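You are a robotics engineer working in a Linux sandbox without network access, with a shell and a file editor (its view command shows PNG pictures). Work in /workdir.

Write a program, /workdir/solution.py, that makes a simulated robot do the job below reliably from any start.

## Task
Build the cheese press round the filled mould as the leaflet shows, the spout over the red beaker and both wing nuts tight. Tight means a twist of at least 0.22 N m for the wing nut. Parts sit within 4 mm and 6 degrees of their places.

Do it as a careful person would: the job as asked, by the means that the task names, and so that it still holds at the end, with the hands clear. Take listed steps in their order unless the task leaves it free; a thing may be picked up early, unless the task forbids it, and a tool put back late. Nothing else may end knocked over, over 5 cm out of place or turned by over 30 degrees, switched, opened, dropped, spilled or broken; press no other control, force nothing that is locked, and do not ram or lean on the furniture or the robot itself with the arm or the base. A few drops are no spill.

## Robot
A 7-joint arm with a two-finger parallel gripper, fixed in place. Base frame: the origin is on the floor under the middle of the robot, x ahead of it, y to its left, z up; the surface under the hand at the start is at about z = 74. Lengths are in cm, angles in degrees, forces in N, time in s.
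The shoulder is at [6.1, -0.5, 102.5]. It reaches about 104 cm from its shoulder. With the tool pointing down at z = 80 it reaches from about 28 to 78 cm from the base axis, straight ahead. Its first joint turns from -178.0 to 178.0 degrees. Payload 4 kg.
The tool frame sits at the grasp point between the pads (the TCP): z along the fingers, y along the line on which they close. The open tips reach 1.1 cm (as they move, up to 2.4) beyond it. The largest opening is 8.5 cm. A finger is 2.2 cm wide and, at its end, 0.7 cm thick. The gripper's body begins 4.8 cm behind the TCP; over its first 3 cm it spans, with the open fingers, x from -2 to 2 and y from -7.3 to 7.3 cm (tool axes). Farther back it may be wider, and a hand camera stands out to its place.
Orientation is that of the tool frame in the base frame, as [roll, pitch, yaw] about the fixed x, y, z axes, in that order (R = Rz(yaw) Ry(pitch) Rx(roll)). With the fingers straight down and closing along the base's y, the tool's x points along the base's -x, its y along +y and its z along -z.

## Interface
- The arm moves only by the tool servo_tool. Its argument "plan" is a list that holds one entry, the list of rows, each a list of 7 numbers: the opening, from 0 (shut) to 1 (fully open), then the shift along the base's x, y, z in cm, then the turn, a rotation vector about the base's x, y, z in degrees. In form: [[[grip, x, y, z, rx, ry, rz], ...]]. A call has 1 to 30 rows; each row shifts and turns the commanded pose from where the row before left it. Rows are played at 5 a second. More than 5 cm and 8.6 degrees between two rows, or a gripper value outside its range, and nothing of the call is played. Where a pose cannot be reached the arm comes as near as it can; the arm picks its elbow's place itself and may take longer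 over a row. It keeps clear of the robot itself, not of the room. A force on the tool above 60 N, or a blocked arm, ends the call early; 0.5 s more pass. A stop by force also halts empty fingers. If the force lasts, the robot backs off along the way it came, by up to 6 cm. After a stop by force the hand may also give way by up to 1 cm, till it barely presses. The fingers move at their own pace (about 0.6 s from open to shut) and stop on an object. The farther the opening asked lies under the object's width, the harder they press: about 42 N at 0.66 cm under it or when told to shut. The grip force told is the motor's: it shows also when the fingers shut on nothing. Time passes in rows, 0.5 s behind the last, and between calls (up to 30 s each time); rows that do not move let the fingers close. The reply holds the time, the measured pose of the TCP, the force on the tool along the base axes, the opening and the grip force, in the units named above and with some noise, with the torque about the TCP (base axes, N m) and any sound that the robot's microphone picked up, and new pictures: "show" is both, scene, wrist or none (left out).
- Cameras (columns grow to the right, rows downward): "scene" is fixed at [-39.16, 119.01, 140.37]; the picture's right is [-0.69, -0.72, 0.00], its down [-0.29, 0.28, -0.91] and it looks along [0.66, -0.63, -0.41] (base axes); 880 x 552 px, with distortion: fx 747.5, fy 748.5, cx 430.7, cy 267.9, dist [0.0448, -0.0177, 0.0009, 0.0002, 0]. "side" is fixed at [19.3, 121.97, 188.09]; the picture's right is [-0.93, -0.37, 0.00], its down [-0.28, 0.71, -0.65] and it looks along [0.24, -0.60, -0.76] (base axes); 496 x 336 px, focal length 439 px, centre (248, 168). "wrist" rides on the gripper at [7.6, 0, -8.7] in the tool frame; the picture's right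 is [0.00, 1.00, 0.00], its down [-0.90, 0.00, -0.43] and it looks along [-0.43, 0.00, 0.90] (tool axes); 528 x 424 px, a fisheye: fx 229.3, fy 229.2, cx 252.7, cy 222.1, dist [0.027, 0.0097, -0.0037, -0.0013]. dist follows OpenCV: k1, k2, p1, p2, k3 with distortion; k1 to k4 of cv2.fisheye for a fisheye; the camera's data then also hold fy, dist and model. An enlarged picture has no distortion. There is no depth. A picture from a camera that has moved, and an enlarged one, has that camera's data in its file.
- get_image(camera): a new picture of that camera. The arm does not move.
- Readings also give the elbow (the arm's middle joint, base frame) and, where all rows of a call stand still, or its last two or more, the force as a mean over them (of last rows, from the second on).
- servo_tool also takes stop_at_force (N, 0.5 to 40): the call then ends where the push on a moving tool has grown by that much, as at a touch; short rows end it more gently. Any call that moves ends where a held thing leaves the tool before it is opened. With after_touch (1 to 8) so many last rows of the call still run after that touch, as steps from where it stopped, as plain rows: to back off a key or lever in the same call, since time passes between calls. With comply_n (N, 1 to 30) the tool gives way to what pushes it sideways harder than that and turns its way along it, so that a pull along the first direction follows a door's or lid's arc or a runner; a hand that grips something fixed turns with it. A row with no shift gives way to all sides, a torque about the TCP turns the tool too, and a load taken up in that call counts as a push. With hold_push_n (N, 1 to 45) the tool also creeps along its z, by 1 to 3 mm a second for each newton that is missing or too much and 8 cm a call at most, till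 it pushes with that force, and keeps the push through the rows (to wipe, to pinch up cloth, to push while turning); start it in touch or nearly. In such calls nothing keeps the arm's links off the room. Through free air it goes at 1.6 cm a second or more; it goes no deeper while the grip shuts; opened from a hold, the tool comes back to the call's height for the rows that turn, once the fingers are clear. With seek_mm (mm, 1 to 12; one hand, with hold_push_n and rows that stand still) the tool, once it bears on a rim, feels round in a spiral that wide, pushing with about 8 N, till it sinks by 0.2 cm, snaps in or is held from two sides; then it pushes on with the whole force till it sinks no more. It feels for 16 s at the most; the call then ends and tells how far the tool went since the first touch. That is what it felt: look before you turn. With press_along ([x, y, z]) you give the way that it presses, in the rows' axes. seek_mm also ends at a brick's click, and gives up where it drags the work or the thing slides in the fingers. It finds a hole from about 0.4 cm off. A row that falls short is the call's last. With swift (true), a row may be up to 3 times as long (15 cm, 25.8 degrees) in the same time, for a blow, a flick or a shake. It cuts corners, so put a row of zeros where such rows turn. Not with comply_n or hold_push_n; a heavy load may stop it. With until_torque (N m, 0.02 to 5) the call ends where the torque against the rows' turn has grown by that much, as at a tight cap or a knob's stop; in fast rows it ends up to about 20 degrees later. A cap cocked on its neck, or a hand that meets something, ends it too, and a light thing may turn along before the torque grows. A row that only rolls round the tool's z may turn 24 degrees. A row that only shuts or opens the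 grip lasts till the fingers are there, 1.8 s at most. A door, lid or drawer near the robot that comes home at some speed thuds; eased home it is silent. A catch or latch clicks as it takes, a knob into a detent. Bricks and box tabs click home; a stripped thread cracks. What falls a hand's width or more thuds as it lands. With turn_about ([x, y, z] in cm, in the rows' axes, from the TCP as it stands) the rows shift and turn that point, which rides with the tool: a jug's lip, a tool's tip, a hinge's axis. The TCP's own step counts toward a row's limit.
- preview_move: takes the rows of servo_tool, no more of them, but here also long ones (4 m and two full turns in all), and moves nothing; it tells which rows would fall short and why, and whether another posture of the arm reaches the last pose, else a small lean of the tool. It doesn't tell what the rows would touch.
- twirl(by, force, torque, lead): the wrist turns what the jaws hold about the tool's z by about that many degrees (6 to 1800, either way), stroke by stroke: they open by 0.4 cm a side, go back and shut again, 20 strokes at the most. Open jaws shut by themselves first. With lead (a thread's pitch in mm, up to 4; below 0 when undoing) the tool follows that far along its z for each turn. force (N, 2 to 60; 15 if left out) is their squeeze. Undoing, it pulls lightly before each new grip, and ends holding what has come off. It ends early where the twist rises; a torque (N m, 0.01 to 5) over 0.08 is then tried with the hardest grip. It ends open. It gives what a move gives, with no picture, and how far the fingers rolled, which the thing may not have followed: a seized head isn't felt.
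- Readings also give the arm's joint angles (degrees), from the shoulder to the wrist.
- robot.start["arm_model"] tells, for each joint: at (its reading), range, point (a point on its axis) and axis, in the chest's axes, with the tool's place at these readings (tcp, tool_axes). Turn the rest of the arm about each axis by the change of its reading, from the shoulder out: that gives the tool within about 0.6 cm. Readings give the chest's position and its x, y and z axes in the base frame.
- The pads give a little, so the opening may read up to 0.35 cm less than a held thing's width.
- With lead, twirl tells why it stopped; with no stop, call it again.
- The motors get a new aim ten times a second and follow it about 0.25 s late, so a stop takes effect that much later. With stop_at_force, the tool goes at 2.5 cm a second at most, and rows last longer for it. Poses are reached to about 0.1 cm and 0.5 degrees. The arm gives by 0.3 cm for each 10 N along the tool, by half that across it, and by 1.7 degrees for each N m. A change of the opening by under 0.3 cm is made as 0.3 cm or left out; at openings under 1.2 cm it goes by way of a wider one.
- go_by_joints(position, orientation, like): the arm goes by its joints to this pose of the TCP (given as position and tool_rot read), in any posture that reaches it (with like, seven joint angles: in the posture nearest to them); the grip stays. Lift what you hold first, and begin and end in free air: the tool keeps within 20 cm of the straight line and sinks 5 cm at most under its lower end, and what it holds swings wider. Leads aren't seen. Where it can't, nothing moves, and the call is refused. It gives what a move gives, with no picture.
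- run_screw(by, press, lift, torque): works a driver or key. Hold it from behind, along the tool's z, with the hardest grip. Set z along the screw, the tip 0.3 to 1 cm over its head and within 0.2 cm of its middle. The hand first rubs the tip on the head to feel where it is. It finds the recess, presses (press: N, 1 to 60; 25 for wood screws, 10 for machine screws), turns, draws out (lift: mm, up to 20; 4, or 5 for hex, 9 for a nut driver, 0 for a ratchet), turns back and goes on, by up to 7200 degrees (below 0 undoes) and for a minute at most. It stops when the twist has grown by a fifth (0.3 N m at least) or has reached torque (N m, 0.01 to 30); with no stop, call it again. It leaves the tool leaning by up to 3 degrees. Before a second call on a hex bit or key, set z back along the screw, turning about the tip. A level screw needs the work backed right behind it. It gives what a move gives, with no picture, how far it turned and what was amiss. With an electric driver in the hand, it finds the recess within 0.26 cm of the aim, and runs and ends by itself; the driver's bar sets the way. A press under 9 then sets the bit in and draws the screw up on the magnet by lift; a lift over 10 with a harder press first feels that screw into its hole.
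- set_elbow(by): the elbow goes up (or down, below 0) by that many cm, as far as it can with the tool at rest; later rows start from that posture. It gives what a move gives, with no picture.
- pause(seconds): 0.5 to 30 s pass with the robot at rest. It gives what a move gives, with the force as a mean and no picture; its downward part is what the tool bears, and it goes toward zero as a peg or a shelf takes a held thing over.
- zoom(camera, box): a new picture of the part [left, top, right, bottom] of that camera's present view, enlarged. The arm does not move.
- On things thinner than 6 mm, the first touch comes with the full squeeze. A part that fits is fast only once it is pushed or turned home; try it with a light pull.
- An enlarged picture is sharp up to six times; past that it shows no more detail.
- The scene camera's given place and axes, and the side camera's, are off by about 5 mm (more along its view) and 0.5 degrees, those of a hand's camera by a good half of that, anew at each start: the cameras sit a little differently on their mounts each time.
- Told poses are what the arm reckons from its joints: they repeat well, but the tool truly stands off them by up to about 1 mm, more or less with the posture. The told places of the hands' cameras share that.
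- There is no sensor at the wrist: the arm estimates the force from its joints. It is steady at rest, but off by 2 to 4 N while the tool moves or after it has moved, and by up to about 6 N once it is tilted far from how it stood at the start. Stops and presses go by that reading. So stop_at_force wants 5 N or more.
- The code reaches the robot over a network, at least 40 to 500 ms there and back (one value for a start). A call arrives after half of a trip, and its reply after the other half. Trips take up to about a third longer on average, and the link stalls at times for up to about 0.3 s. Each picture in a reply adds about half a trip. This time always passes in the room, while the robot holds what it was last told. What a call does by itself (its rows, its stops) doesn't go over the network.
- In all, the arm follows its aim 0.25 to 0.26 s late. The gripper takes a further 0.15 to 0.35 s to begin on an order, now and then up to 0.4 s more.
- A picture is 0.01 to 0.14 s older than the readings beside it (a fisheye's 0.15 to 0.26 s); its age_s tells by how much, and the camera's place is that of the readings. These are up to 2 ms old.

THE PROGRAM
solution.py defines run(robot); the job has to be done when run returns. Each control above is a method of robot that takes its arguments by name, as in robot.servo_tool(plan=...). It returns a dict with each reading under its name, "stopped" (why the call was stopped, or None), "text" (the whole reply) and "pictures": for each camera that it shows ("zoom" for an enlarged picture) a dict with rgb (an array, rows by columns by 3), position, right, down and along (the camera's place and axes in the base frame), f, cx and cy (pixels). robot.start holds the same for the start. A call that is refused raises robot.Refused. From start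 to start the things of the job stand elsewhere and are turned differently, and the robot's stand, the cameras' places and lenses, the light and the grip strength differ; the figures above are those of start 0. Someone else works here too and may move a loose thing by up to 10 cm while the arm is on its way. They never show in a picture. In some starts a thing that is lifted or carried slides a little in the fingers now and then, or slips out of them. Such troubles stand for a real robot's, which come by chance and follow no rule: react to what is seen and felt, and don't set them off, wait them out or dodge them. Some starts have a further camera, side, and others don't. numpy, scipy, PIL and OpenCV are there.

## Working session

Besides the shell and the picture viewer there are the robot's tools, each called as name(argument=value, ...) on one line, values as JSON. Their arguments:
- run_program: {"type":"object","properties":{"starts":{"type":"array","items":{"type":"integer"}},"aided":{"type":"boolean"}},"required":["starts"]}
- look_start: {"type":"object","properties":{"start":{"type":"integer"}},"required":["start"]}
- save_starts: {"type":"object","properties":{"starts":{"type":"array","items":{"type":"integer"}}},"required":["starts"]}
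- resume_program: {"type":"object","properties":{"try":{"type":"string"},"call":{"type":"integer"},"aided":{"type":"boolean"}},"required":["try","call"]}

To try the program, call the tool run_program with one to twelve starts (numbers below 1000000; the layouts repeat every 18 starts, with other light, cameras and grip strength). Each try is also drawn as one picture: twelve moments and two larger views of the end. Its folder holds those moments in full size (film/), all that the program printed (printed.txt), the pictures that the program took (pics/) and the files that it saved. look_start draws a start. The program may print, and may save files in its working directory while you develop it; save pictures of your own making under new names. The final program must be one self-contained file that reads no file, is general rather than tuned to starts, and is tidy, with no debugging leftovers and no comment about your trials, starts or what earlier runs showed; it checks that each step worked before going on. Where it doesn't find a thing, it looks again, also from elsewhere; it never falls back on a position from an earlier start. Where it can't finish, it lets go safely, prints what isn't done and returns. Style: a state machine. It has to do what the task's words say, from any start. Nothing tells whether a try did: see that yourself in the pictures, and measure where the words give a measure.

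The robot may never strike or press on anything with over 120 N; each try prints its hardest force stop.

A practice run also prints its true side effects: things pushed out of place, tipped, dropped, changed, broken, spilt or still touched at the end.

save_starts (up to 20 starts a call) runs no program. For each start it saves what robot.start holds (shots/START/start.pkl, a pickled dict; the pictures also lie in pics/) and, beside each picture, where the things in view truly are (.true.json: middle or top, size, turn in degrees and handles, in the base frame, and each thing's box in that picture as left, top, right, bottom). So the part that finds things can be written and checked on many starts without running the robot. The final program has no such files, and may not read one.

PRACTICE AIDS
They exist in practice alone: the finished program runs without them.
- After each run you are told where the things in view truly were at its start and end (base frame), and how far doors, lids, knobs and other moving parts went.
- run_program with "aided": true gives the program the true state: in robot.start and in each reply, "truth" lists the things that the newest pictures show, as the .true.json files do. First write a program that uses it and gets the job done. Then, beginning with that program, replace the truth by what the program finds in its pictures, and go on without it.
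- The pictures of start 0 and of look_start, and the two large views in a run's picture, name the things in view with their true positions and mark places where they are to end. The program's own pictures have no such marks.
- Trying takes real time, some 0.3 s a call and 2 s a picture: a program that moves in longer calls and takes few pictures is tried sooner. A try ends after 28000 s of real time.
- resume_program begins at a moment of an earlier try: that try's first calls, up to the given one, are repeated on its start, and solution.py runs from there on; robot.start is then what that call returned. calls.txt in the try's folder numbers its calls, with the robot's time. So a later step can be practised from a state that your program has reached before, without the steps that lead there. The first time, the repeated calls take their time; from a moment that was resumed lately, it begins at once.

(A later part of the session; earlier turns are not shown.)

```bash
cd /workdir; cat src/g_plan.py src/h_bench.py
```

```text
# ---------------------------------------------------------------- planning

LIFT = 4.0
REGRASP_COST = 8.0


class Transfer:
    """One carry: the hold, the part's poses at both ends, and how far the hand rises over each."""

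    def __init__(self, hold, start, finish):
        self.hold, self.cost, self.final = hold, hold.cost + start[0] + finish[0], True
        (self.source, self.lift), (self.target, self.entry) = start[1:], finish[1:]

    def turn_back(self):
        self.target, self.entry, self.final = self.source, self.lift, False


def cheapest(transfers):
    return min(filter(None, transfers), key=lambda transfer: transfer.cost, default=None)


class Planner:
    """Finds holds and routes that the arm can reach and that touch none of the obstacles."""

    def __init__(self, arm, level, obstacles):
        self.arm, self.level, self.obstacles = arm, level, obstacles

    def gaps(self, centres, radii):
        """How far each sphere is from the table and the obstacles; exact up to 4 cm."""
        radii = np.broadcast_to(radii, centres.shape[:-1])
        gaps = centres[..., 2] - self.level - radii
        low, high = (centres - radii[..., None]).min((0, 1)) - 4, (centres + radii[..., None]).max((0, 1)) + 4
        for thing in self.obstacles:
            first, last = thing.kind.bounds
            middle, half = thing.pose @ ((first + last) / 2), abs(thing.pose.R) @ (last - first) / 2
            if np.all(middle + half > low) and np.all(middle - half < high):
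                near = (abs(centres - middle) - half).max(-1) < radii + 4
                gaps[near] = np.minimum(gaps[near], thing.distance(centres[near]) - radii[near])
        return gaps

    def clearance(self, points, axes, spheres):
        """For each tool pose, the least gap of the forearm and of the spheres that ride with the tool."""
        wrist, elbow, _ = self.arm.posture(points, axes)
        forearm = wrist[:, None] + vec(0.25, 0.5, 0.75)[:, None] * (elbow - wrist)[:, None]
        centres = np.hstack([points[:, None] + spheres[:, :3] @ axes.transpose(0, 2, 1), forearm])
        return self.gaps(centres, np.r_[spheres[:, 3], 6.5, 7.5, 8.5]).min(1)

    def is_free(self, pose, spheres, margin):
        return self.arm.slack_at(pose) > 0 and self.clearance(pose.p[None], pose.R[None], spheres)[0] > margin

    # holds

    def rate(self, poses, hold, rise):
        """The cost of each of the part's poses for this hold, with the hand coming from rise above it."""
        tools = [pose @ hold.tool for pose in poses]
        points, axes = np.array([tool.p for tool in tools]), np.array([tool.R for tool in tools])
        usual, reverse = (np.minimum(self.arm.slack(points, axes, bend), self.arm.slack(points + rise * UP, axes, bend))
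                          for bend in (1, -1))
        slack = np.where(usual > 0, usual, reverse)
        costs = np.full(len(poses), np.inf)
        rows = np.flatnonzero((slack > 0) & (axes[:, 2, 2] < -0.3))
        if len(rows):
            heights = np.r_[0, np.linspace(1, rise, 2 + int(rise / 2))]
            column = (points[rows, None] + heights[:, None] * UP).reshape(-1, 3)
            gaps = self.clearance(column, np.repeat(axes[rows], len(heights), 0), hand_spheres(hold.opening))
            gaps = gaps.reshape(len(rows), -1)
            _, _, _, _, twist, bend, roll = self.arm.posture(points[rows], axes[rows])[2].T
            cost = (5 * np.maximum(0, 1.1 - gaps[:, 1:].min(1)) + 0.4 * np.maximum(0, 3 - slack[rows])
                    + (roll / 130) ** 2 + (twist / 130) ** 2 + 0.08 * np.maximum(0, 30 - bend) + 4 * (usual[rows] <= 0))
            costs[rows] = np.where(gaps.min(1) > 0.05, cost, np.inf)
        return costs

    @staticmethod
    def rise(kind, pose, hold, least):
        """How far the hand has to rise from the hold till the fingers are over the part."""
        tips = (pose @ hold.tool @ hand_spheres(hold.opening)[:, :3])[:, 2].min()
        return max(least, (pose @ kind.points)[:, 2].max() - tips + 1.6)

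    def ends(self, kind, poses, holds, least):
        """For each hold that works on the part at one of the poses: its cost, the best pose and the hand's rise."""
        found = {}
        for hold in holds if poses else ():
            highest = max(poses, key=lambda pose: -(pose.R @ hold.tool.R)[2, 2])
            rise = self.rise(kind, highest, hold, least)
            costs = self.rate(poses, hold, rise)
            if np.isfinite(costs.min()):
                found[hold] = (costs.min(), poses[costs.argmin()], rise)
        return found

    @staticmethod
    def join(starts, finishes):
        return cheapest(Transfer(hold, start, finishes[hold]) for hold, start in starts.items() if hold in finishes)

    def transfer(self, part, holds, finishes, spots):
        """The best way to take the part toward one of the finishes: at once, or to one of the spots for a new hold."""
        kind = part.kind
        starts = self.ends(kind, kind.twins(part.pose), dict.fromkeys([*holds, *finishes]), LIFT)
        best = self.join(starts, finishes)
        for spot in spots if finishes else ():
            if best and best.cost < min(hold.cost for hold in finishes) + REGRASP_COST + 2:
                break
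            first = self.join(starts, self.ends(kind, kind.twins(spot), starts, LIFT))
            second = first and self.join(self.ends(kind, kind.twins(spot), finishes, LIFT), finishes)
            if second:
                first.cost, first.final = first.cost + second.cost + REGRASP_COST, False
                best = cheapest([best, first])
        return best

    def stroke(self, place):
        """The best way to turn a nut that stands at this place, from there to well down the rod."""
        options = []
        for span in (180, 90):
            for tilt in (0, 8, 16, 22, 28, 34, 42):
                for middle in (0, -15, 15, -30, 30, -45, 45):
                    stroke = Stroke(self.arm.bearing(place) + middle + (span - STROKE_MARGIN) / 2, span, tilt)
                    poses = [upright(place - depth * UP, yaw) for depth in (0, 1)
                             for yaw in np.linspace(-span, STROKE_MARGIN, 9) + stroke.first - 90]
                    cost = self.rate(poses, stroke.tips, 2).max() + tilt / 20 + (span < 180) * 3
                    options.append((cost, stroke))
        cost, stroke = min(options, key=lambda option: option[0])
        return stroke if np.isfinite(cost) else None

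    def tightening(self, nut):
        """The best hold for a few short strokes on a nut at this pose."""
        poses = [upright(nut.p, nut.yaw - angle) for angle in (0, 15, 30)]
        holds = [tips_hold(tilt, side, slope) for tilt in (-22, -16, -8, 0, 8, 16, 22, 28, 34)
                 for side in (0, 180) for slope in (-24, -16, -8, 0, 8, 16, 24)]
        costs = [self.rate(poses, hold, LIFT).max() + hold.cost for hold in holds]
        return holds[np.argmin(costs)] if np.isfinite(min(costs)) else None

    # routes

    def route(self, start, goal, spheres, bend):
        """Poses by way of which the tool gets to the goal, the goal included.

        If a bend is given, the wrist keeps it all the way."""
        arm, nodes = self.arm, [start, goal]
        if arm.slack_at(goal, bend) < min(-0.5, arm.slack_at(start, bend)):
            return None
        for end in (start, goal):
            out, left = toward(arm.bearing(end.p)), toward(arm.bearing(end.p) + 90)
            nodes += [end.moved(a * out + b * left + c * UP) for c in (0, 5, 11, 19)
                      for a, b in ((0, 0), (-8, 0), (-17, 0), (8, 0), (-4, 11), (-4, -11)) if a or b or c]
        for bearing in np.linspace(arm.bearing(start.p), arm.bearing(goal.p), 3):
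            for axes in arm.between(start, goal, 1e3, 70)[1]:
                nodes += [Pose(arm.shoulder * [1, 1, 0] + radius * toward(bearing) + (self.level + height) * UP, axes)
                          for radius, height in ((38, 22), (50, 22), (40, 33), (55, 33))]
        points, axes = np.array([node.p for node in nodes]), np.array([node.R for node in nodes])
        room, slack = self.clearance(points, axes, spheres), arm.slack(points, axes, bend)
        for wanted in (3.0, 1.0):
            keep = np.r_[0, 1, 2 + np.flatnonzero((room[2:] > min(wanted, max(room[:2].min(), 1.0))) & (slack[2:] > 0.5))]
            turns = np.einsum("aij,bij->ab", axes[keep], axes[keep])
            lengths = 6 + np.hypot(np.linalg.norm(points[keep, None] - points[keep], axis=2),
                                   np.degrees(np.arccos(np.clip((turns - 1) / 2, -1, 1))) / 2.5)
            checked = set()
            for _ in range(250):
                total, before = dijkstra(lengths, indices=0, return_predecessors=True)
                if not np.isfinite(total[1]):
                    break
                way = [1]
                while way[0]:
                    way.insert(0, before[way[0]])
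                for a, b in zip(way, way[1:]):
                    if (a, b) not in checked:
                        leg = arm.between(nodes[keep[a]], nodes[keep[b]], 1.5, 6, None if a else arm.roll())
                        away = np.linalg.norm(leg[0][:, None] - points[:2], axis=2)
                        allowed = np.minimum(room[:2] - 0.15, 0.7 * room[:2]) + 0.15 * wanted * np.maximum(0, away - 6)
                        needed = np.minimum(wanted, allowed.min(1))
                        twists = np.diff(arm.posture(*leg, bend)[2][:, 4]) if bend else 0
                        if (np.any(arm.slack(*leg, bend) < min(0, *slack[:2]) - 0.01) or np.any(abs(twists) > 25)
                                or np.any(self.clearance(*leg, spheres) < needed)):
                            lengths[a, b] = 0
                            break
                        checked.add((a, b))
                else:
                    return [nodes[keep[index]] for index in way[1:]]
        return None


# ---------------------------------------------------------------- the bench

TABLE_LEVEL = 74.0
LOOSE_KINDS = [BEAKER, PAN, PLATE, MOULD, FOLLOWER, PUSHER, PRESSURE_BAR, TOP_BAR, HOLDER] + 2 * [CUP, SPRING, WASHER, NUT]
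CELLS = np.dstack(np.meshgrid(np.arange(10.0, 135), np.arange(-75.0, 115)))


class Bench:
    """What stands where on the table, as far as the hand's camera has shown it."""

    def __init__(self, arm):
        self.arm, self.level = arm, TABLE_LEVEL
        self.press, self.loose, self.nuts, self.leaflet = None, [], [], []
        self.missing = [BASE] + LOOSE_KINDS
        self.bare, self.seen = (np.zeros(CELLS.shape[:2], bool) for _ in range(2))

    def things(self, *without):
        return [thing for thing in [self.press] + self.loose + self.nuts if thing and thing not in without]

    def planner(self, *without):
        return Planner(self.arm, self.level, self.things(*without) + self.leaflet)

    def attach(self, thing, pose):
        """Makes a loose thing a part of the press."""
        self.loose.remove(thing)
        self.press.kind = Shape(self.press.kind.solids + [Thing(thing.kind, self.press.pose.inv() @ pose)])

    def mouth(self, step, eye):
        """The edges that the eye sees round the opening which takes the step's part."""
        edges = self.press.edges(eye)
        offsets = edges[:, :3] - self.press.pose @ (step.place + step.depth * UP)
        return edges[(offsets[:, 2] > -1.3) & (offsets[:, 2] < 0.3)
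                     & (np.hypot(*offsets[:, :2].T) < max(5.3, step.kind.radius + 0.8))]

    def spots(self, part, rest):
        """Poses on the open table, within easy reach, where the part could be set down on this rest."""
        kind, planner = part.kind, self.planner(part)
        inside = cv2.distanceTransform(self.top, cv2.DIST_L2, 3)
        points = np.dstack([CELLS, np.full(inside.shape, self.level)])[::2, ::2][inside[::2, ::2] > min(kind.radius, 5) + 3]
        room = np.min([thing.distance(points + 0.5 * UP) for thing in planner.obstacles], axis=0)
        merits = (np.minimum(room, kind.radius + 9) - 0.02 * np.linalg.norm(points - part.pose.p, axis=1)
                  - 0.3 * np.maximum(0, abs(np.linalg.norm((points - self.arm.shoulder)[:, :2], axis=1) - 52) - 8)
                  - 10 * np.maximum(0, min(kind.radius, 7) + 1.5 - room))
        for _ in range(5):
            point = points[merits.argmax()]
            merits[np.linalg.norm(points - point, axis=1) < 10] = -np.inf
            for yaw in range(0, (kind.period or 1) if rest is STANDING else 360, 30):
                pose = upright(point, yaw) @ rest
                outline = pose @ kind.points
                columns, rows = np.clip(np.round(outline[:, :2] - CELLS[0, 0]).astype(int), 0, np.flip(inside.shape) - 1).T
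                if inside[rows, columns].min() > 1 and min(thing.distance(outline).min() for thing in planner.obstacles) > 1.0:
                    yield pose

    def transfer(self, part, step):
        """The next carry for the part: toward its seat if it stands, and else toward standing on the table."""
        kind, planner = part.kind, self.planner(part)
        seat = self.press.pose @ Pose(step.place)
        holds, goals = kind.holds, kind.twins(seat)
        if kind is NUT:
            stroke = self.stroke(seat.p)
            holds, goals = [stroke.tips], [upright(seat.p, stroke.first - 90)]
        lies = part.pose.lean > 45
        if kind is GAUGE and lies:
            holds = kind.lying_holds
        finishes = planner.ends(kind, goals, holds, step.depth + 1.2)
        if kind is GAUGE:
            return planner.transfer(part, holds, finishes, self.spots(part, kind.lying) if lies else ())
        if not lies:
            return planner.transfer(part, kind.holds, finishes, self.spots(part, STANDING))
        spots = [kind.twins(spot) for spot in self.spots(part, STANDING)]
        handy = [twins for twins in spots if planner.ends(kind, twins, finishes, LIFT)]
        options = (planner.transfer(part, kind.lying_holds, planner.ends(kind, sum(some, []), kind.lying_holds, LIFT),
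                                    self.spots(part, kind.lying)) for some in (handy, spots))
        transfer = next(filter(None, options), None)
        if transfer:
            transfer.cost, transfer.final = transfer.cost + 4 * REGRASP_COST, False
        return transfer

    def stroke(self, place, *without):
        stroke = self.planner(*without).stroke(place)
        if not stroke:
            raise Setback("the hand cannot turn a nut on this rod")
        return stroke

    def close_up(self, points):
        """A picture of these points, wide enough to show what is round them."""
        return self.arm.look_at(points, max(1.5, 6 - np.ptp(points, axis=0).max() / 2))

    # the survey

    def station(self, bearing, radius):
        """A pose high over the table from which the camera looks straight down."""
        return Pose(self.arm.shoulder * [1, 1, 0] + radius * toward(bearing) + (self.level + 35) * UP,
                    hand_axes(bearing, 25))

    def overlook(self, point):
        """The station from which the camera looks down on the point, a little from the side."""
        return self.station(self.arm.bearing(point), np.clip(norm((point - self.arm.shoulder)[:2]) - 12, 30, 56))

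    def forget(self):
        """Takes all loose things as missing, so that they are sought anew."""
        self.missing = [kind for kind in self.missing + [thing.kind for thing in self.loose] if kind is not GAUGE]
        self.loose = []

    def scan(self, any_colour):
        """Looks over the table under the camera, tile by tile, for the things still missing."""
        camera = (self.arm.tool @ self.arm.mount).p
        ground = upright((*camera[:2], self.level), self.arm.bearing(camera))
        for x, y in ((-7, -16), (-7, 16), (28, -18), (28, 18)):
            view = self.arm.look_at(ground @ (vec(x, y, 0) + lattice(21, 21, 0, step=21)), 0)
            self.map_table(view)
            self.collect(view, any_colour)

    def map_table(self, view):
        points = np.dstack([CELLS, np.full(self.bare.shape, self.level)])
        shown = view.shows(points.reshape(-1, 3)).reshape(self.bare.shape)
        self.seen |= shown
        self.bare |= shown & (sample(view.colours["table"].astype(np.float32), view.project(points)) > 0.9)

    def sightings(self, view, any_colour):
        colours = {kind: "any" if any_colour else kind.colour for kind in self.missing}
        return sightings(view, colours, self.level, self.things())

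    def collect(self, view, any_colour):
        """Takes a closer look at whatever in the view might be one of the missing things."""
        tried = []
        for merit, guess in self.sightings(view, any_colour):
            middle = guess.points.mean(0)
            if (merit < 0.95 or not self.missing or any(norm(middle - other) < 2 for other in tried)
                    or any(thing.distance(middle) < 0.3 for thing in self.things())):
                continue
            tried.append(middle)
            points = guess.points[guess.points[:, 2] < self.level + 8]
            close = self.close_up(np.vstack([points, 2 * guess.pose.p - points]) if guess.kind is PAN else points)
            for merit, thing in self.sightings(close, any_colour):
                if merit > 1.25 and norm(thing.points.mean(0) - middle) < 1.5 + 0.4 * guess.kind.radius:
                    self.add(thing, close)
                    break

    def add(self, thing, view):
        self.missing.remove(thing.kind)
        if thing.kind in (PAN, PLATE):
            pose = best_turn(view, thing.kind, thing.pose, range(0, thing.kind.period, 2), self.things())
            thing.pose = fit_pose([view], thing.kind, pose, ON_TABLE, self.things())[0]
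        if thing.kind is BASE:
            pose = fit_pose([view], BASE, thing.pose, vec(0.5, 0.5, 0.5, 0.01, 0.01, 1), reaches=(0.5, 0.3, 0.2, 0.1))[0]
            self.press, self.level = Thing(Shape([Thing(BASE, STANDING)]), pose), pose.p[2]
        else:
            self.loose.append(thing)
        if thing.kind is HOLDER:
            gauge = Thing(GAUGE, thing.pose.moved(0.5 * UP))
            if self.measure(gauge, self.close_up(gauge.points), within=0.5)[1] > 0.4:
                self.loose.append(gauge)
            else:
                self.missing.append(GAUGE)

    def outline_table(self):
        """Finds the table's outline and, as an obstacle, the large thing on it that is no part."""
        _, labels, stats, _ = cv2.connectedComponentsWithStats(cv2.erode(self.bare.astype(np.uint8), np.ones((2, 2))))
        hull = cv2.convexHull(np.argwhere(labels == 1 + stats[1:, 4].argmax())[:, ::-1])
        self.top = cv2.fillConvexPoly(np.zeros(self.bare.shape, np.uint8), hull, 1)
        points = np.dstack([CELLS, np.full(self.bare.shape, self.level + 0.5)])
        unknown = (self.top > 0) & self.seen & ~self.bare
        for thing in self.things():
            unknown &= thing.distance(points) > 3
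        count, labels, stats, _ = cv2.connectedComponentsWithStats(
            cv2.morphologyEx(unknown.astype(np.uint8), cv2.MORPH_OPEN, np.ones((5, 5))))
        self.leaflet = []
        for label in range(1, count):
            if stats[label, 4] > 150:
                hull = cv2.convexHull((CELLS[labels == label][:, None] + lattice(1, 1, step=1)).reshape(-1, 2).astype(np.float32))
                corners = cv2.approxPolyDP(hull, 0.7, True)[:, 0]
                self.leaflet.append(Thing(Shape([Prism(corners, 0, 30)]), Pose(self.level * UP)))

    # measuring

    def measure(self, thing, view, spread=ON_TABLE, within=1.2):
        """Fits the thing to the view, up to so many cm from where it was. Gives the pose and support."""
        others, fits = self.things(thing), []
        for roll in thing.kind.rolls:
            rolled = upright((0, 0, 0), roll)
            pose = best_shift([view], thing.kind, thing.pose @ rolled, lattice(within, within, 0, step=0.1), 0.07, others)
            pose, support = fit_pose([view], thing.kind, pose, spread, others)
            fits.append((pose if pose.lean < 45 else pose @ rolled.inv(), support))
        return max(fits, key=lambda fit: fit[1])

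    def measure_nut(self, nut, anew=False):
        """Updates how far a nut on its rod is turned and, if anew, where it stands. Gives how far it lagged."""
        others = self.things(nut)
        for turns in (range(-16, 61, 4), range(-88, 91, 3)):
            view = self.close_up(nut.points)
            pose = best_turn(view, NUT, nut.pose, turns, others)
            pose = best_shift([view], NUT, pose, lattice(0.3, 0.3, 0, step=0.04), 0.05, others)
            pose, support = fit_pose([view], NUT, pose, vec(0.1, 0.1, 0.01, 1.5, 1.5, 8), others,
                                     expected=upright(pose.p, pose.yaw))
            if support > 0.52:
                break
        if support < 0.42:
            raise Setback("the wing nut does not sit on its rod as it should")
        lag = wrap(pose.yaw - nut.pose.yaw, 180)
        nut.advance(-lag)
        if anew:
            nut.pose = nut.pose.moved((pose.p - nut.pose.p) * [1, 1, 0])
        return lag

    def around_base(self, pose):
        """All that may hide the base's edges if it stands at this pose."""
        return self.things(self.press) + [Thing(part.kind, pose @ part.pose) for part in self.press.kind.solids[1:]]

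    def fit_base(self, view, start, within, step):
        pose = best_shift([view], BASE, start, lattice(within, within, 0, step=step), 0.7 * step, self.around_base(start))
        return fit_pose([view], BASE, pose, vec(0.3, 0.3, 0.02, 0.01, 0.01, 10 * step), self.around_base(pose),
                        expected=upright((*pose.p[:2], self.level), pose.yaw), reaches=(2.5 * step, *FINE[1:]))

    def measure_base(self):
        """Updates where the press stands from the edges of its base. Gives how far it has moved."""
        press, before = self.press, self.press.pose
        points = before @ BASE.points
        seen = self.arm.sees(points, self.arm.tool, self.around_base(before))
        pose, support = self.fit_base(self.close_up(points[seen]), before, 0.8, 0.1)
        if support < 0.6:
            view = self.arm.look_at(points, 11)
            pose, support = max([(pose, support)] + [self.fit_base(view, before @ upright((0, 0, 0), yaw), 12, 0.3)
                                                     for yaw in range(-32, 33, 4)], key=lambda fit: fit[1])
        if support < 0.45:
            raise Setback("the press is not where it was")
        for thing in [press] + self.nuts:
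            thing.pose = pose @ before.inv() @ thing.pose
        return norm(pose.p - before.p)

    def measure_mouth(self, step):
        """How far the opening that takes the step's part stands off its place on the base."""
        arm, others = self.arm, self.things(self.press)
        edges = self.mouth(step, (arm.tool @ arm.mount).p)
        edges = edges[arm.sees(edges[:, :3], arm.tool, others)]
        if len(edges) < 15:
            return np.zeros(3)
        view, mouth = arm.look_at(edges[:, :3], 1.5), Shape([], [edges])
        pose = best_shift([view], mouth, STANDING, lattice(step.play, step.play, 0, step=0.02), 0.03, others)
        pose, support = fit_pose([view], mouth, pose, vec(step.play, step.play, 0.01, 1e-4, 1e-4, 1e-4), others,
                                 expected=STANDING, reaches=(0.08, 0.06))
        return pose.p if support > 0.4 else np.zeros(3)
```

```bash
cd /workdir; cat src/c_hand.py src/d_arm.py; cat dev/dbg.py
```

```text
# ---------------------------------------------------------------- the hand

FULL_OPENING = 8.54
PAD_HALF_WIDTH = 1.1


def tip_reach(opening):
    """How far the finger tips stand beyond the TCP at this opening."""
    return np.sqrt(5.75 ** 2 - (opening / 2 - 0.57) ** 2) - 3.3


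def hand_axes(azimuth, tilt=0.0):
    """Fingers down with the camera toward the azimuth; a tilt points the fingers that way too."""
    return turn(0, 0, azimuth) @ turn(0, -tilt, 0) @ np.diag([1.0, -1.0, -1.0])


def hand_azimuth(R):
    return heading(R[:, 1]) + 90


def pad_edges():
    """The edges of the fully open pads that the hand's camera sees."""
    parts = []
    for side in (-1, 1):
        face, rubber, back = side * (FULL_OPENING / 2 + vec(0, 0.155, 0.662))
        parts += [segment((1.1, rubber, -2.4), (1.1, rubber, 0.6), 20),
                  segment((1.1, back, -2.4), (1.1, back, -0.3), 14),
                  segment((1.1, rubber, -2.657), (1.1, back, -2.657), 10),
                  segment((-1.1, face, -2.0), (-1.1, face, 0.6), 20),
                  segment((-0.6, face, 1.1), (0.6, face, 1.1), 14),
                  segment((1.0, rubber, 0.879), (1.0, back, 0.879), 10)]
    return np.vstack(parts)


@lru_cache(maxsize=None)
def hand_shape(opening):
    """The hand in the tool frame, as far as it stands in its camera's way."""
    tip, half = tip_reach(opening), opening / 2
    solids = [box(-4, 2.15, -4.2, 4.2, -14, -4.65)]
    for side in (-1, 1):
        for x, inner, outer, rear, front in ((1.21, half - 0.1, half + 0.79, tip - 3.9, tip + 0.1),
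                                             (0.89, half, half + 1.49, tip - 3.9, tip - 0.36),
                                             (2.15, half - 0.14, half + 4.0, -9.0, tip - 3.45),
                                             (2.15, half / 2, half + 0.1, -9.0, tip - 5.0)):
            solids.append(box(-x, x, *sorted((side * inner, side * outer)), rear, front))
    return Shape(solids)


@lru_cache(maxsize=None)
def hand_spheres(opening):
    """The hand and wrist as rows [centre, radius] in the tool frame; all but the pads have some margin."""
    tip, half = tip_reach(opening), opening / 2
    swing = tip - 1.1
    rows = [(0, 0, -z, 3.9) for z in (11, 14, 17)] + [(0, 0, -z, 4.8) for z in (21, 26, 31)]
    rows += [(0, y, z, 2.1) for y in (-1.7, 0, 1.7) for z in (-6.8, -8.5)]
    rows += [(-4.6, y, z, 1.4) for y in (-0.9, 0.9) for z in (-8.5, -9.7, -10.9)]
    rows += [(8.1, 0, -9.6, 2.9), (5.4, 0, -11.2, 1.2)] + [(6.2, y, -14.6, 2.0) for y in (-2.8, 0, 2.8)]
    pads = []
    for side in (-1, 1):
        pads += [(x, side * (half + 0.35), tip - z, 0.35) for x in (-0.75, 0, 0.75) for z in (0.35, 1.1, 2, 3.2)]
        pads += [(0, side * (half + 0.65), tip - z, 0.75) for z in (1.3, 2.3, 3.3)]
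        for x in (-0.9, 0.9):
            rows += [(x * 1.3, side * (half + 0.8), tip - 4.4, 0.9), (x, side * (half + 2.4), tip - 5.0, 0.85),
                     (x, side * (half / 2 + 4.3), 1.4 * swing - 6.9, 0.85), (x, side * 6.1, 2 * swing - 8.7, 0.85)]
    return np.vstack([pads, np.add(rows, (0, 0, 0, 0.3))])


# ---------------------------------------------------------------- the arm

TOLD_MOUNT = Pose((7.635, 0, -8.67), turn(0, -25.5, 0) @ turn(0, 0, 90))


class Setback(Exception):
    """A step did not go as it should; the state machine decides what follows."""


class Arm:
    """Moves, grips and takes pictures, and knows which poses it can reach."""

    def __init__(self, robot):
        self.robot = robot
        start = robot.start
        points = np.array(start["arm_model"]["point"])
        self.shoulder = vec(*start["chest position"]) + vec(*points[0, :2], points[1, 2])
        self.upper, self.fore = norm(points[3] - points[1]), norm(points[5] - points[3])
        self.hand = norm(start["arm_model"]["tcp"] - points[5])
        self.lens = start["pictures"]["wrist"]
        self.opening, self.mount = FULL_OPENING, TOLD_MOUNT
        self.offset, self.bias = Pose((0, 0, 0)), np.zeros(3)
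        self.read(start)
        self.aim = self.tool

    def read(self, reply):
        self.reply = reply
        told = Pose(reply["position"], Rotation.from_euler("xyz", reply["tool_rot"], degrees=True).as_matrix())
        self.tool = told.moved(self.bias) @ self.offset
        self.width, self.joints = reply["width"], vec(*reply["joint angles"])
        self.force, self.torque = vec(*reply["contact_force"]), vec(*reply["torque"])
        return reply

    # reach

    def bearing(self, point):
        return heading(point - self.shoulder)

    def posture(self, points, axes, bend=1):
        """Wrist, elbow and joint angles for arrays of tool poses, with the elbow on top.

        The wrist can be bent either way for the same pose: bend is the sign of the sixth joint."""
        wrist = points - self.hand * axes[:, :, 2]
        span = np.linalg.norm(wrist - self.shoulder, axis=1)
        line = unit(wrist - self.shoulder)
        left = unit(np.cross(UP, line))
        cosine = np.clip((self.upper ** 2 + span ** 2 - self.fore ** 2) / (2 * self.upper * span), -1, 1)[:, None]
        upper = cosine * line + np.sqrt(1 - cosine ** 2) * np.cross(line, left)
        elbow = self.shoulder + self.upper * upper
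        fore = unit(wrist - elbow)
        hinge = bend * unit(np.cross(fore, axes[:, :, 2]) + 1e-6 * left)

        def angle(a, b, axis):
            return np.degrees(np.arctan2((np.cross(a, b) * axis).sum(-1), (a * b).sum(-1)))

        joints = np.c_[np.degrees(np.arctan2(line[:, 1], line[:, 0])), angle(UP, upper, left), 0 * span,
                       angle(upper, fore, left), -angle(left, hinge, fore), angle(fore, axes[:, :, 2], hinge),
                       -angle(hinge, -axes[:, :, 1], axes[:, :, 2])]
        return wrist, elbow, joints

    def joints_at(self, pose, bend):
        return self.posture(pose.p[None], pose.R[None], bend)[2][0]

    def bend(self):
        """The way in which the wrist is bent now."""
        return min((1, -1), key=lambda bend: norm((self.joints - self.joints_at(self.tool, bend))[4:]))

    def slack(self, points, axes, bend=None):
        """How far each tool pose is inside the arm's limits, in about cm; below 0 it is out of reach.

        With no bend given, the wrist may be bent either way."""
        if not bend:
            return np.maximum(self.slack(points, axes, 1), self.slack(points, axes, -1))
        wrist, _, joints = self.posture(points, axes, bend)
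        span = np.linalg.norm(wrist - self.shoulder, axis=1)
        return np.min([self.upper + self.fore - 0.7 - span, span - 26.5,
                       ([140, 113, 155] - abs(joints[:, 4:])).min(1) / 4], axis=0)

    def slack_at(self, pose, bend=None):
        return float(self.slack(pose.p[None], pose.R[None], bend)[0])

    def roll(self):
        """About how far the last joint has turned the hand from the arm's bearing, where it tells."""
        return self.joints[6] if abs(self.joints[4]) < 90 else None

    def between(self, a, b, step, degrees, roll=None):
        """Poses from a to b, as arrays. Long ways arch round the shoulder, and the hand turns the
        way round that the last joint allows; roll is that joint's angle at a, if known."""
        start, end = self.bearing(a.p), self.bearing(b.p)
        first, last = start + wrap(hand_azimuth(a.R) - start), end + wrap(hand_azimuth(b.R) - end)
        if roll is not None:
            first += 360 * round((start + roll - first) / 360)
        level = turn(0, 0, -first) @ a.R
        lean = rotvec_of(turn(0, 0, -last) @ b.R @ level.T)
        radii = [norm((pose.p - self.shoulder)[:2]) for pose in (a, b)]
        arches = norm((b.p - a.p)[:2]) > 12
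        length = norm(b.p - a.p)
        if arches:
            length = norm(vec(np.radians(end - start) * max(radii), radii[1] - radii[0], b.p[2] - a.p[2]))
        count = int(max(1, np.ceil(length / step), np.ceil(np.hypot(last - first, norm(lean)) / degrees)))
        t = np.linspace(0, 1, count + 1)[:, None]
        axes = (Rotation.from_rotvec((first + t * (last - first)) * UP, degrees=True)
                * Rotation.from_rotvec(t * lean, degrees=True)).as_matrix() @ level
        points = a.p + t * (b.p - a.p)
        if arches:
            angle = np.radians(start + t * (end - start))
            points[:, :2] = self.shoulder[:2] + (radii[0] + t * np.diff(radii)) * np.c_[np.cos(angle), np.sin(angle)]
        return points, axes

    # motion

    def play(self, points, axes, rest=0, **options):
        """Leads the tool through the poses. Gives whether a stop ended it early."""
        grip = self.opening / FULL_OPENING
        turns = Rotation.from_matrix(axes[1:] @ axes[:-1].transpose(0, 2, 1)).as_rotvec(degrees=True)
        shifts = np.diff(points + axes @ self.offset.inv().p, axis=0)
        rows = np.c_[np.full(len(turns), grip), shifts, turns].tolist() + [[grip] + [0.0] * 6] * rest
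        for first in range(0, len(rows), 30):
            reply = self.read(self.robot.servo_tool(plan=[rows[first:first + 30]], **options))
            if reply["stopped"] or "out of reach" in reply["text"]:
                self.aim = self.tool
                if "row's line" in (reply["stopped"] or ""):
                    line = unit(points[-1] - points[0])
                    self.aim = Pose(points[0] + line * (line @ (self.tool.p - points[0])), axes[-1])
                return True
        self.aim = Pose(points[-1], axes[-1])
        return False

    def move(self, *goals, step=3.5, degrees=8.2, **options):
        """Moves from goal to goal, halting briefly at each. Gives whether a stop ended it early."""
        legs = [self.between(a, b, step, degrees, None if index else self.roll())
                for index, (a, b) in enumerate(zip((self.aim,) + goals, goals))]
        return self.play(np.vstack([leg[0] for leg in legs]), np.vstack([leg[1] for leg in legs]), **options)

    def go(self, *goals, **options):
        """Moves through free air, where the arm's reading tells how well it follows its aim."""
        if self.move(*goals, rest=2, **options):
            raise Setback("the arm was stopped on its way: " + (self.reply["stopped"] or "out of reach"))
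        twist = rotvec_of(self.tool.R @ self.aim.R.T)
        self.aim = Pose((self.aim.p + 2 * self.tool.p) / 3, turn(*(twist / 2)) @ self.aim.R)

    def settle(self, goal):
        """Goes to a near goal and corrects till the tool reads as being there."""
        for _ in range(3):
            self.go(goal, step=1.2)
            if norm(self.tool.p - goal.p) < 0.025:
                break

    def feel(self, goal, force, step, enough=0.0):
        """Moves toward the goal till something holds the tool up. Gives how far short it stays."""
        short = np.inf
        while self.move(goal, step=step, stop_at_force=force):
            before, short = short, norm(self.aim.p - goal.p)
            if short < enough or short > before - 0.12:
                return short
        return 0.0

    def screw(self, centre, degrees, pace=8.3, **options):
        """Leads the tool clockwise down an upright thread through the centre. Gives whether a stop ended it early."""
        angles = np.linspace(0, degrees, 2 + int(degrees / pace))[:, None] * UP
        turns = Rotation.from_rotvec(-angles, degrees=True).as_matrix()
        return self.play(centre + turns @ (self.aim.p - centre) - angles * PITCH / 360, turns @ self.aim.R, **options)

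    def raise_elbow(self):
        top = self.posture(self.tool.p[None], self.tool.R[None])[1][0]
        if norm(self.reply["elbow"] - top) > 14:
            self.read(self.robot.set_elbow(by=30))
            self.aim = self.tool

    def unwind(self, goal):
        """Goes by the joints to a pose high over the table, with the wrist bent the usual way."""
        told = goal @ self.offset.inv()
        self.read(self.robot.go_by_joints(position=told.p.tolist(), like=self.joints_at(goal, 1).tolist(),
                                          orientation=Rotation.from_matrix(told.R).as_euler("xyz", degrees=True).tolist()))
        self.aim = self.tool

    def pause(self, seconds):
        self.read(self.robot.pause(seconds=seconds))

    def grip(self, opening):
        self.opening = float(np.clip(opening, 0, FULL_OPENING))
        self.read(self.robot.servo_tool(plan=[[[self.opening / FULL_OPENING] + [0.0] * 6]]))

    def unload(self, opening, centre):
        """Opens the fingers. Gives the clockwise twist about the centre that they bore till then."""
        force, torque = self.force, self.torque
        self.grip(opening)
        return float((torque - self.torque + np.cross(self.tool.p - centre, force - self.force) / 100)[2])

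    # pictures

    def zoom(self, box):
        height, width = self.lens["rgb"].shape[:2]
        box = np.clip(np.round(box), 0, [width, height, width, height]).astype(int).tolist()
        picture = self.robot.zoom(camera="wrist", box=box)["pictures"]["zoom"]
        told = camera_of(picture) @ TOLD_MOUNT.inv()
        drift = told.p - self.reply["position"] - self.bias
        self.bias, self.aim, self.tool = self.bias + drift, self.aim.moved(drift), told @ self.offset
        camera, hand = self.sight(self.tool)
        return View(picture, camera, [hand])

    def look_at(self, points, margin):
        """An enlarged picture that holds these points, as far as it can, with a margin in cm."""
        local = (self.tool @ self.mount).inv() @ np.atleast_2d(points)
        ahead = unit(local)[:, 2] > 0.55
        local = local[ahead] if ahead.any() else vec(0, 0, 3 * margin + 1)[None]
        ring = margin * np.array([toward(a) for a in range(0, 360, 45)])
        local = (local[:, None] + ring).reshape(-1, 3)
        lens = self.lens
        matrix = np.array([[lens["f"], 0, lens["cx"]], [0, lens["fy"], lens["cy"]], [0, 0, 1]])
        pixels = cv2.fisheye.distortPoints((local[:, :2] / local[:, 2:])[None], matrix, vec(*lens["dist"]))[0]
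        low, high = pixels.min(0), pixels.max(0)
        half = np.clip((high - low) / 2, 30, 190)
        return self.zoom([*((low + high) / 2 - half), *((low + high) / 2 + half)])

    def sight(self, tool):
        """Where the camera is with the tool at this pose, and the hand that stands in its way."""
        return tool @ self.mount, Thing(hand_shape(round(self.width, 1)), tool)

    def sees(self, points, tool, obstacles=()):
        """Which of the points the camera would see with the tool at this pose."""
        camera, hand = self.sight(tool)
        seen = unit(camera.inv() @ points)[:, 2] > 0.62
        for thing in [hand, *obstacles]:
            seen[seen] = ~thing.hides(camera.p, points[seen])
        return seen

    def calibrate_camera(self):
        """Finds where the hand's camera truly sits from the edges of the open pads."""
        edges = pad_edges()
        pads = Shape([], [edges])
        views = [self.look_at(self.tool @ edges[edges[:, 1] * side > 0, :3], 1.1) for side in (-1, 1)]
        for view in views:
            view.camera, view.hand = self.mount, []
        shifts = (lattice(0.8, 0.8, 1.0, step=0.06) * [1, 1, 2]) @ self.mount.R.T
        pose = best_shift(views, pads, Pose((0, 0, 0)), shifts, 0.05)
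        pose, support = fit_pose(views, pads, pose, vec(1, 1, 1, 0.4, 0.4, 0.4), reaches=(0.13, 0.08, 0.05, 0.035))
        if support > 0.75:
            self.mount = pose.inv() @ self.mount
        return support > 0.75

    def calibrate_tool(self, views, shape, pose):
        """Finds how the hand stands off its told pose, from views of an upright shape. Gives the shape's pose."""
        def stood(x):
            return pose @ upright(x[6:9], x[9])

        def posed(x, view):
            tool = view.hand[0].pose
            return tool @ nudge(x).inv() @ tool.inv() @ stood(x)

        spread = vec(0.1, 0.1, 0.15, 0.2, 0.2, 0.2, 0.3, 0.3, 0.2, 1)
        best, support = adjust(views, shape, posed, np.zeros(10), spread, (), (0.5, 0.3, 0.15, 0.08, 0.06))
        if support < 0.6:
            raise Setback("the pictures of the base do not agree")
        self.offset, self.aim, self.tool = (frame @ nudge(best) for frame in (self.offset, self.aim, self.tool))
        return stood(best)


def camera_of(picture):
    u, _, v = np.linalg.svd(np.transpose([picture["right"], picture["down"], picture["along"]]))
    return Pose(picture["position"], u @ v)




# ======================= DEV ONLY =======================
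import pickle, time, builtins, traceback
np.set_printoptions(precision=2, suppress=True, linewidth=200)
_log = open('log.txt', 'w')
_shots = []
_clock = [0.0]
def log(*a): builtins.print(f'[{_clock[0]:.0f}]', *[round(float(x), 2) if isinstance(x, (float, np.floating)) else x for x in a], file=_log, flush=True)
_read = Arm.read
def read(self, reply):
    _clock[0] = reply['clock']
    return _read(self, reply)
Arm.read = read
_zoom = Arm.zoom
def zoom(self, box):
    t0 = self.tool; v = _zoom(self, box); v.n = len(_shots)
    who = '/'.join(f.name for f in traceback.extract_stack()[-6:-1] if f.name not in ('look_at', 'run', '<module>', '<listcomp>', '_run_code','_run_module_as_main'))
    _shots.append(dict(png=cv2.imencode('.jpg', v.rgb, [1, 97, cv2.IMWRITE_JPEG_SAMPLING_FACTOR, cv2.IMWRITE_JPEG_SAMPLING_FACTOR_444])[1], f=v.f, centre=v.centre, cam=(v.camera.p, v.camera.R), tool=(v.hand[0].pose.p, v.hand[0].pose.R), width=self.width, t=_clock[0], who=who, fits=[]))
    return v
Arm.zoom = zoom
def dump(): pickle.dump(_shots, open('shots.pkl', 'wb'))
def say(a, tag=''):
    r = a.reply; log(tag, 'p', a.tool.p, 'rot', r['tool_rot'], 'q', a.joints, 'F', a.force, 'T', a.torque, 'w', a.width, r['finger_force'], r['stopped'] or '')
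def scene(a, P, rad=6):
    if 'scene' not in a.robot.start['pictures']: a.robot.start['pictures']['scene'] = a.robot.get_image(camera='scene')['pictures']['scene']
    c = a.robot.start['pictures']['scene']; l = camera_of(c).inv() @ P; u, v = c['f'] * l[:2] / l[2] + [c['cx'], c['cy']]; h = max(46, c['f'] * rad / l[2])
    r = a.robot.zoom(camera='scene', box=[int(max(0, u - h * 1.59)), int(max(0, v - h)), int(min(880, u + h * 1.59)), int(min(552, v + h))])
    p = r['pictures']['zoom']; cam = camera_of(p)
    _shots.append(dict(png=cv2.imencode('.jpg', p['rgb'], [1, 92])[1], f=p['f'], centre=vec(p['cx'], p['cy']) - .5, cam=(cam.p, cam.R), tool=None, width=a.width, t=_clock[0], who='scene', fits=[]))
    log('scene shot', len(_shots) - 1)
_fit = fit_pose
_quiet = [0]
def nm(shape): return getattr(shape, 'name', 'press' if len(shape.solids) else 'mouth')
def fit_pose(views, shape, pose, spread, obstacles=(), *a, **k):
    r = _fit(views, shape, pose, spread, obstacles, *a, **k)
    who = traceback.extract_stack()[-2].name
    for v in views:
        if who != 'sightings' or r[1] > .5:
            E = visible_edges(v, shape, r[0], obstacles); _shots[v.n]['fits'].append((nm(shape), v.project(r[0] @ E[:, :3]).astype(np.float32)))
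    if who != 'sightings': log('  fit', [f.name for f in traceback.extract_stack() if f.name not in ('g','measure')][-2], nm(shape), f'#{views[0].n} sup {r[1]:.2f}', r[0].p, f'yaw {r[0].yaw:.2f} lean {r[0].lean:.1f}')
    return r
def _wrap(cls, name, before=None, after=None):
    f = getattr(cls, name)
    def g(self, *a, **k):
        if before: before(self, *a, **k)
        r = f(self, *a, **k)
        if after: after(self, r, *a, **k)
        return r
    g.__name__ = name; setattr(cls, name, g)
_wrap(Bench, 'add', after=lambda s, r, t, v: log('  found', t.kind.name, t.pose.p, f'yaw {t.pose.yaw:.0f} lean {t.pose.lean:.0f} #{v.n}'))
_wrap(Bench, 'outline_table', after=lambda s, r: log('  leaflet', [t.kind.solids[0].corners.round().tolist() for t in s.leaflet]))
_wrap(Arm, 'feel', after=lambda s, r, g, *a, **k: log('  feel short', r, 'off mm', 10 * (s.tool.p - g.p), 'F', s.force))
_wrap(Arm, 'grip', after=lambda s, r, o: log('  grip', o, s.width, s.reply['finger_force']) if s.reply['finger_force'] > 3 else 0)
def _play(s, r, *a, **k):
    if r and "row's line" not in (s.reply['stopped'] or ''): log('  STOP', s.reply['stopped'], [x for x in s.reply['text'].split('\n') if 'reach' in x], s.joints)
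    for x in s.reply['text'].split('\n'):
        if 'sound' in x or 'heard' in x or 'microph' in x: log('  SOUND', x)
_wrap(Arm, 'play', after=_play)
_wrap(Job, 'measure_held', after=lambda s, r: log('    held d', (s.held @ s.transfer.hold.tool).p, rotvec_of((s.held @ s.transfer.hold.tool).R)))
def _tr(s):
    t = s.transfer; log('==', s.part.kind.name, f'cost {t.cost:.1f} tilt {np.degrees(np.arcsin((t.source.R @ t.hold.tool.R)[2, 0])):.0f} az {hand_azimuth(t.source.R @ t.hold.tool.R):.0f}->{hand_azimuth(t.target.R @ t.hold.tool.R):.0f}', t.hold.tool.p)
_wrap(Job, 'approach', before=_tr)
_wrap(Arm, 'calibrate_tool', after=lambda s, r, v, *a: log('  offset', len(v), 10 * s.offset.p, rotvec_of(s.offset.R), 'base', r.p, r.yaw))
_wrap(Arm, 'go', after=lambda s, r, *a, **k: log('     q', s.joints.round().astype(int), s.joints_at(s.tool, s.bend()).round().astype(int), len(a)) if 'travel' in [f.name for f in traceback.extract_stack()[-4:]] else 0)
_wrap(Arm, 'unwind', after=lambda s, r, *a: log('  REBEND', s.joints.round(), s.tool.p, s.reply['stopped']))
_far = lambda s: "far" if s.part is max(s.bench.nuts, key=lambda n: norm(n.pose.p[:2])) else "near"
_wrap(Job, 'turn_nut', before=lambda s: setattr(s, '_z', s.part.pose.p[2]), after=lambda s, r: log('S', f'{_far(s)} {"tips" if s.hold.width > 1 else "face"} z {s.part.pose.p[2]-s.bench.level:.3f} turned {(s._z-s.part.pose.p[2])/PITCH*360:.0f} lag {s.bench._lag:.0f}', s.part.seated) if r == s.turn_nut else 0)
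_tw = []
_wrap(Arm, 'unload', before=lambda s, *a: setattr(s, '_b', (s.force, s.width, s.reply['finger_force'])), after=lambda s, r, *a: _tw.append(f'| {r:.2f} F{norm(s._b[0]-s.force):.0f} w{s._b[1]:.2f} N{s._b[2]:.0f}'))
_wrap(Job, 'tighten_nut', before=lambda s: (setattr(s, '_z', s.part.pose.p[2]), _tw.clear()), after=lambda s, r: log('K', f'{_far(s)} lean {180-s.hold.tool.lean:.0f} slope {np.degrees(np.arcsin(s.hold.tool.R[2, 1])):.0f} z {s.part.pose.p[2]-s.bench.level:.3f}', *_tw, s.part.tight))
_wrap(Bench, 'measure_nut', after=lambda s, r, *a, **k: (setattr(s, '_lag', r), _tw.append(f'L{r:.1f}')))
_wrap(Job, 'reach_nut', after=lambda s, r: log('== nut span', s.part.stroke.span, 'tilt', np.degrees(np.arcsin(s.part.stroke.tips.tool.R[2, 0])), 'key' if s.part.seated else ''))
_wrap(Job, 'finish', after=lambda s, r: (log('FINISHED', [round(n.twist, 2) for n in s.bench.nuts]), scene(s.arm, s.bench.press.pose.p + 13 * UP, 16)))
_wrap(Job, 'give_up', before=lambda s: log('GIVEUP'))
_init = Setback.__init__
def _sb(self, *a): log('SETBACK', *a); _init(self, *a)
Setback.__init__ = _sb
_wrap(Job, 'recover', before=lambda s: log('RECOVER', s.setbacks[-1][:150]))
_wrap(Job, 'route', after=lambda s, r, g, b=None: log('     loose route', r and len(r)) if not b else 0)
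_KINDS = {k.name: k for k in LOOSE_KINDS + [BASE, GAUGE]}
_states = []
def _pp(p): return (p.p.tolist(), p.R.tolist())
def _up(p): return Pose(p[0], np.array(p[1]))
def snapshot(j, tag=''):
    a, b = j.arm, j.bench; st = a.robot.start
    _states.append(dict(tag=tag, t=_clock[0], start=getattr(j, '_start', None) or {k: (v if k != 'pictures' else {'wrist': {n: (np.asarray(x).tolist() if n != 'rgb' else None) for n, x in v['wrist'].items()}}) for k, v in st.items() if k not in ('text', 'truth')},
        reply={k: v for k, v in a.reply.items() if k not in ('pictures', 'truth')}, mount=_pp(a.mount), offset=_pp(a.offset), bias=a.bias.tolist(), opening=a.opening, aim=_pp(a.aim), level=b.level, press=_pp(b.press.pose),
        parts=[(t.kind.name, _pp(t.pose)) for t in b.press.kind.solids], loose=[(t.kind.name, _pp(t.pose)) for t in b.loose], missing=[k.name for k in b.missing], nuts=[_pp(t.pose) for t in b.nuts], twists=[t.twist for t in b.nuts], seated=[t.seated for t in b.nuts], tight=[t.tight for t in b.nuts],
        leaflet=[t.kind.solids[0].corners.tolist() for t in b.leaflet], top=np.packbits(b.top).tobytes(), done=len(STEPS) - len(j.steps), extra=getattr(j, 'extra', lambda: None)()))
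    pickle.dump(_states, open('states.pkl', 'wb'))
def restore(robot, S):
    st = dict(S['start']); st['pictures'] = {'wrist': dict(st['pictures']['wrist'], rgb=np.zeros((424, 528, 3), np.uint8))}
    class Proxy:
        start = st
        def __getattr__(self, n): return getattr(robot, n)
    j = Job(Proxy()); a, b = j.arm, j.bench; j._start = S['start']
    a.mount, a.offset, a.bias, a.opening = _up(S['mount']), _up(S['offset']), np.array(S['bias']), S['opening']
    a.read(S['reply']); a.aim = _up(S['aim']); b.level = S['level']
    b.press = Thing(Shape([Thing(_KINDS[n], _up(p)) for n, p in S['parts']]), _up(S['press']))
    b.loose = [Thing(_KINDS[n], _up(p)) for n, p in S['loose']]; b.missing = [_KINDS[n] for n in S['missing']]
    b.leaflet = [Thing(Shape([Prism(c, 0, 30)]), Pose(b.level * UP)) for c in S['leaflet']]
    b.top = np.unpackbits(np.frombuffer(S['top'], np.uint8))[:b.bare.size].reshape(b.bare.shape)
    b.nuts = [Nut(_up(p), b.stroke(vec(*p[0][:2], b.level + 22.9))) for p in S.get('nuts', [])]
    for n, t in zip(b.nuts, S.get('twists', [])): n.twist = t
    for n, t in zip(b.nuts, S.get('seated', [])): n.seated = t
    for n, t in zip(b.nuts, S.get('tight', [])): n.tight = t
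    j.steps = j.steps[S['done']:]; j.calibrated = True
    return j
_wrap(Job, 'choose', before=lambda s: snapshot(s, s.steps[0].kind.name if s.steps else 'end'))
_run = run
def run(robot):
    try: _run(robot)
    except Exception: log(traceback.format_exc()[-900:])
    log('cpu', time.process_time()); dump()
```

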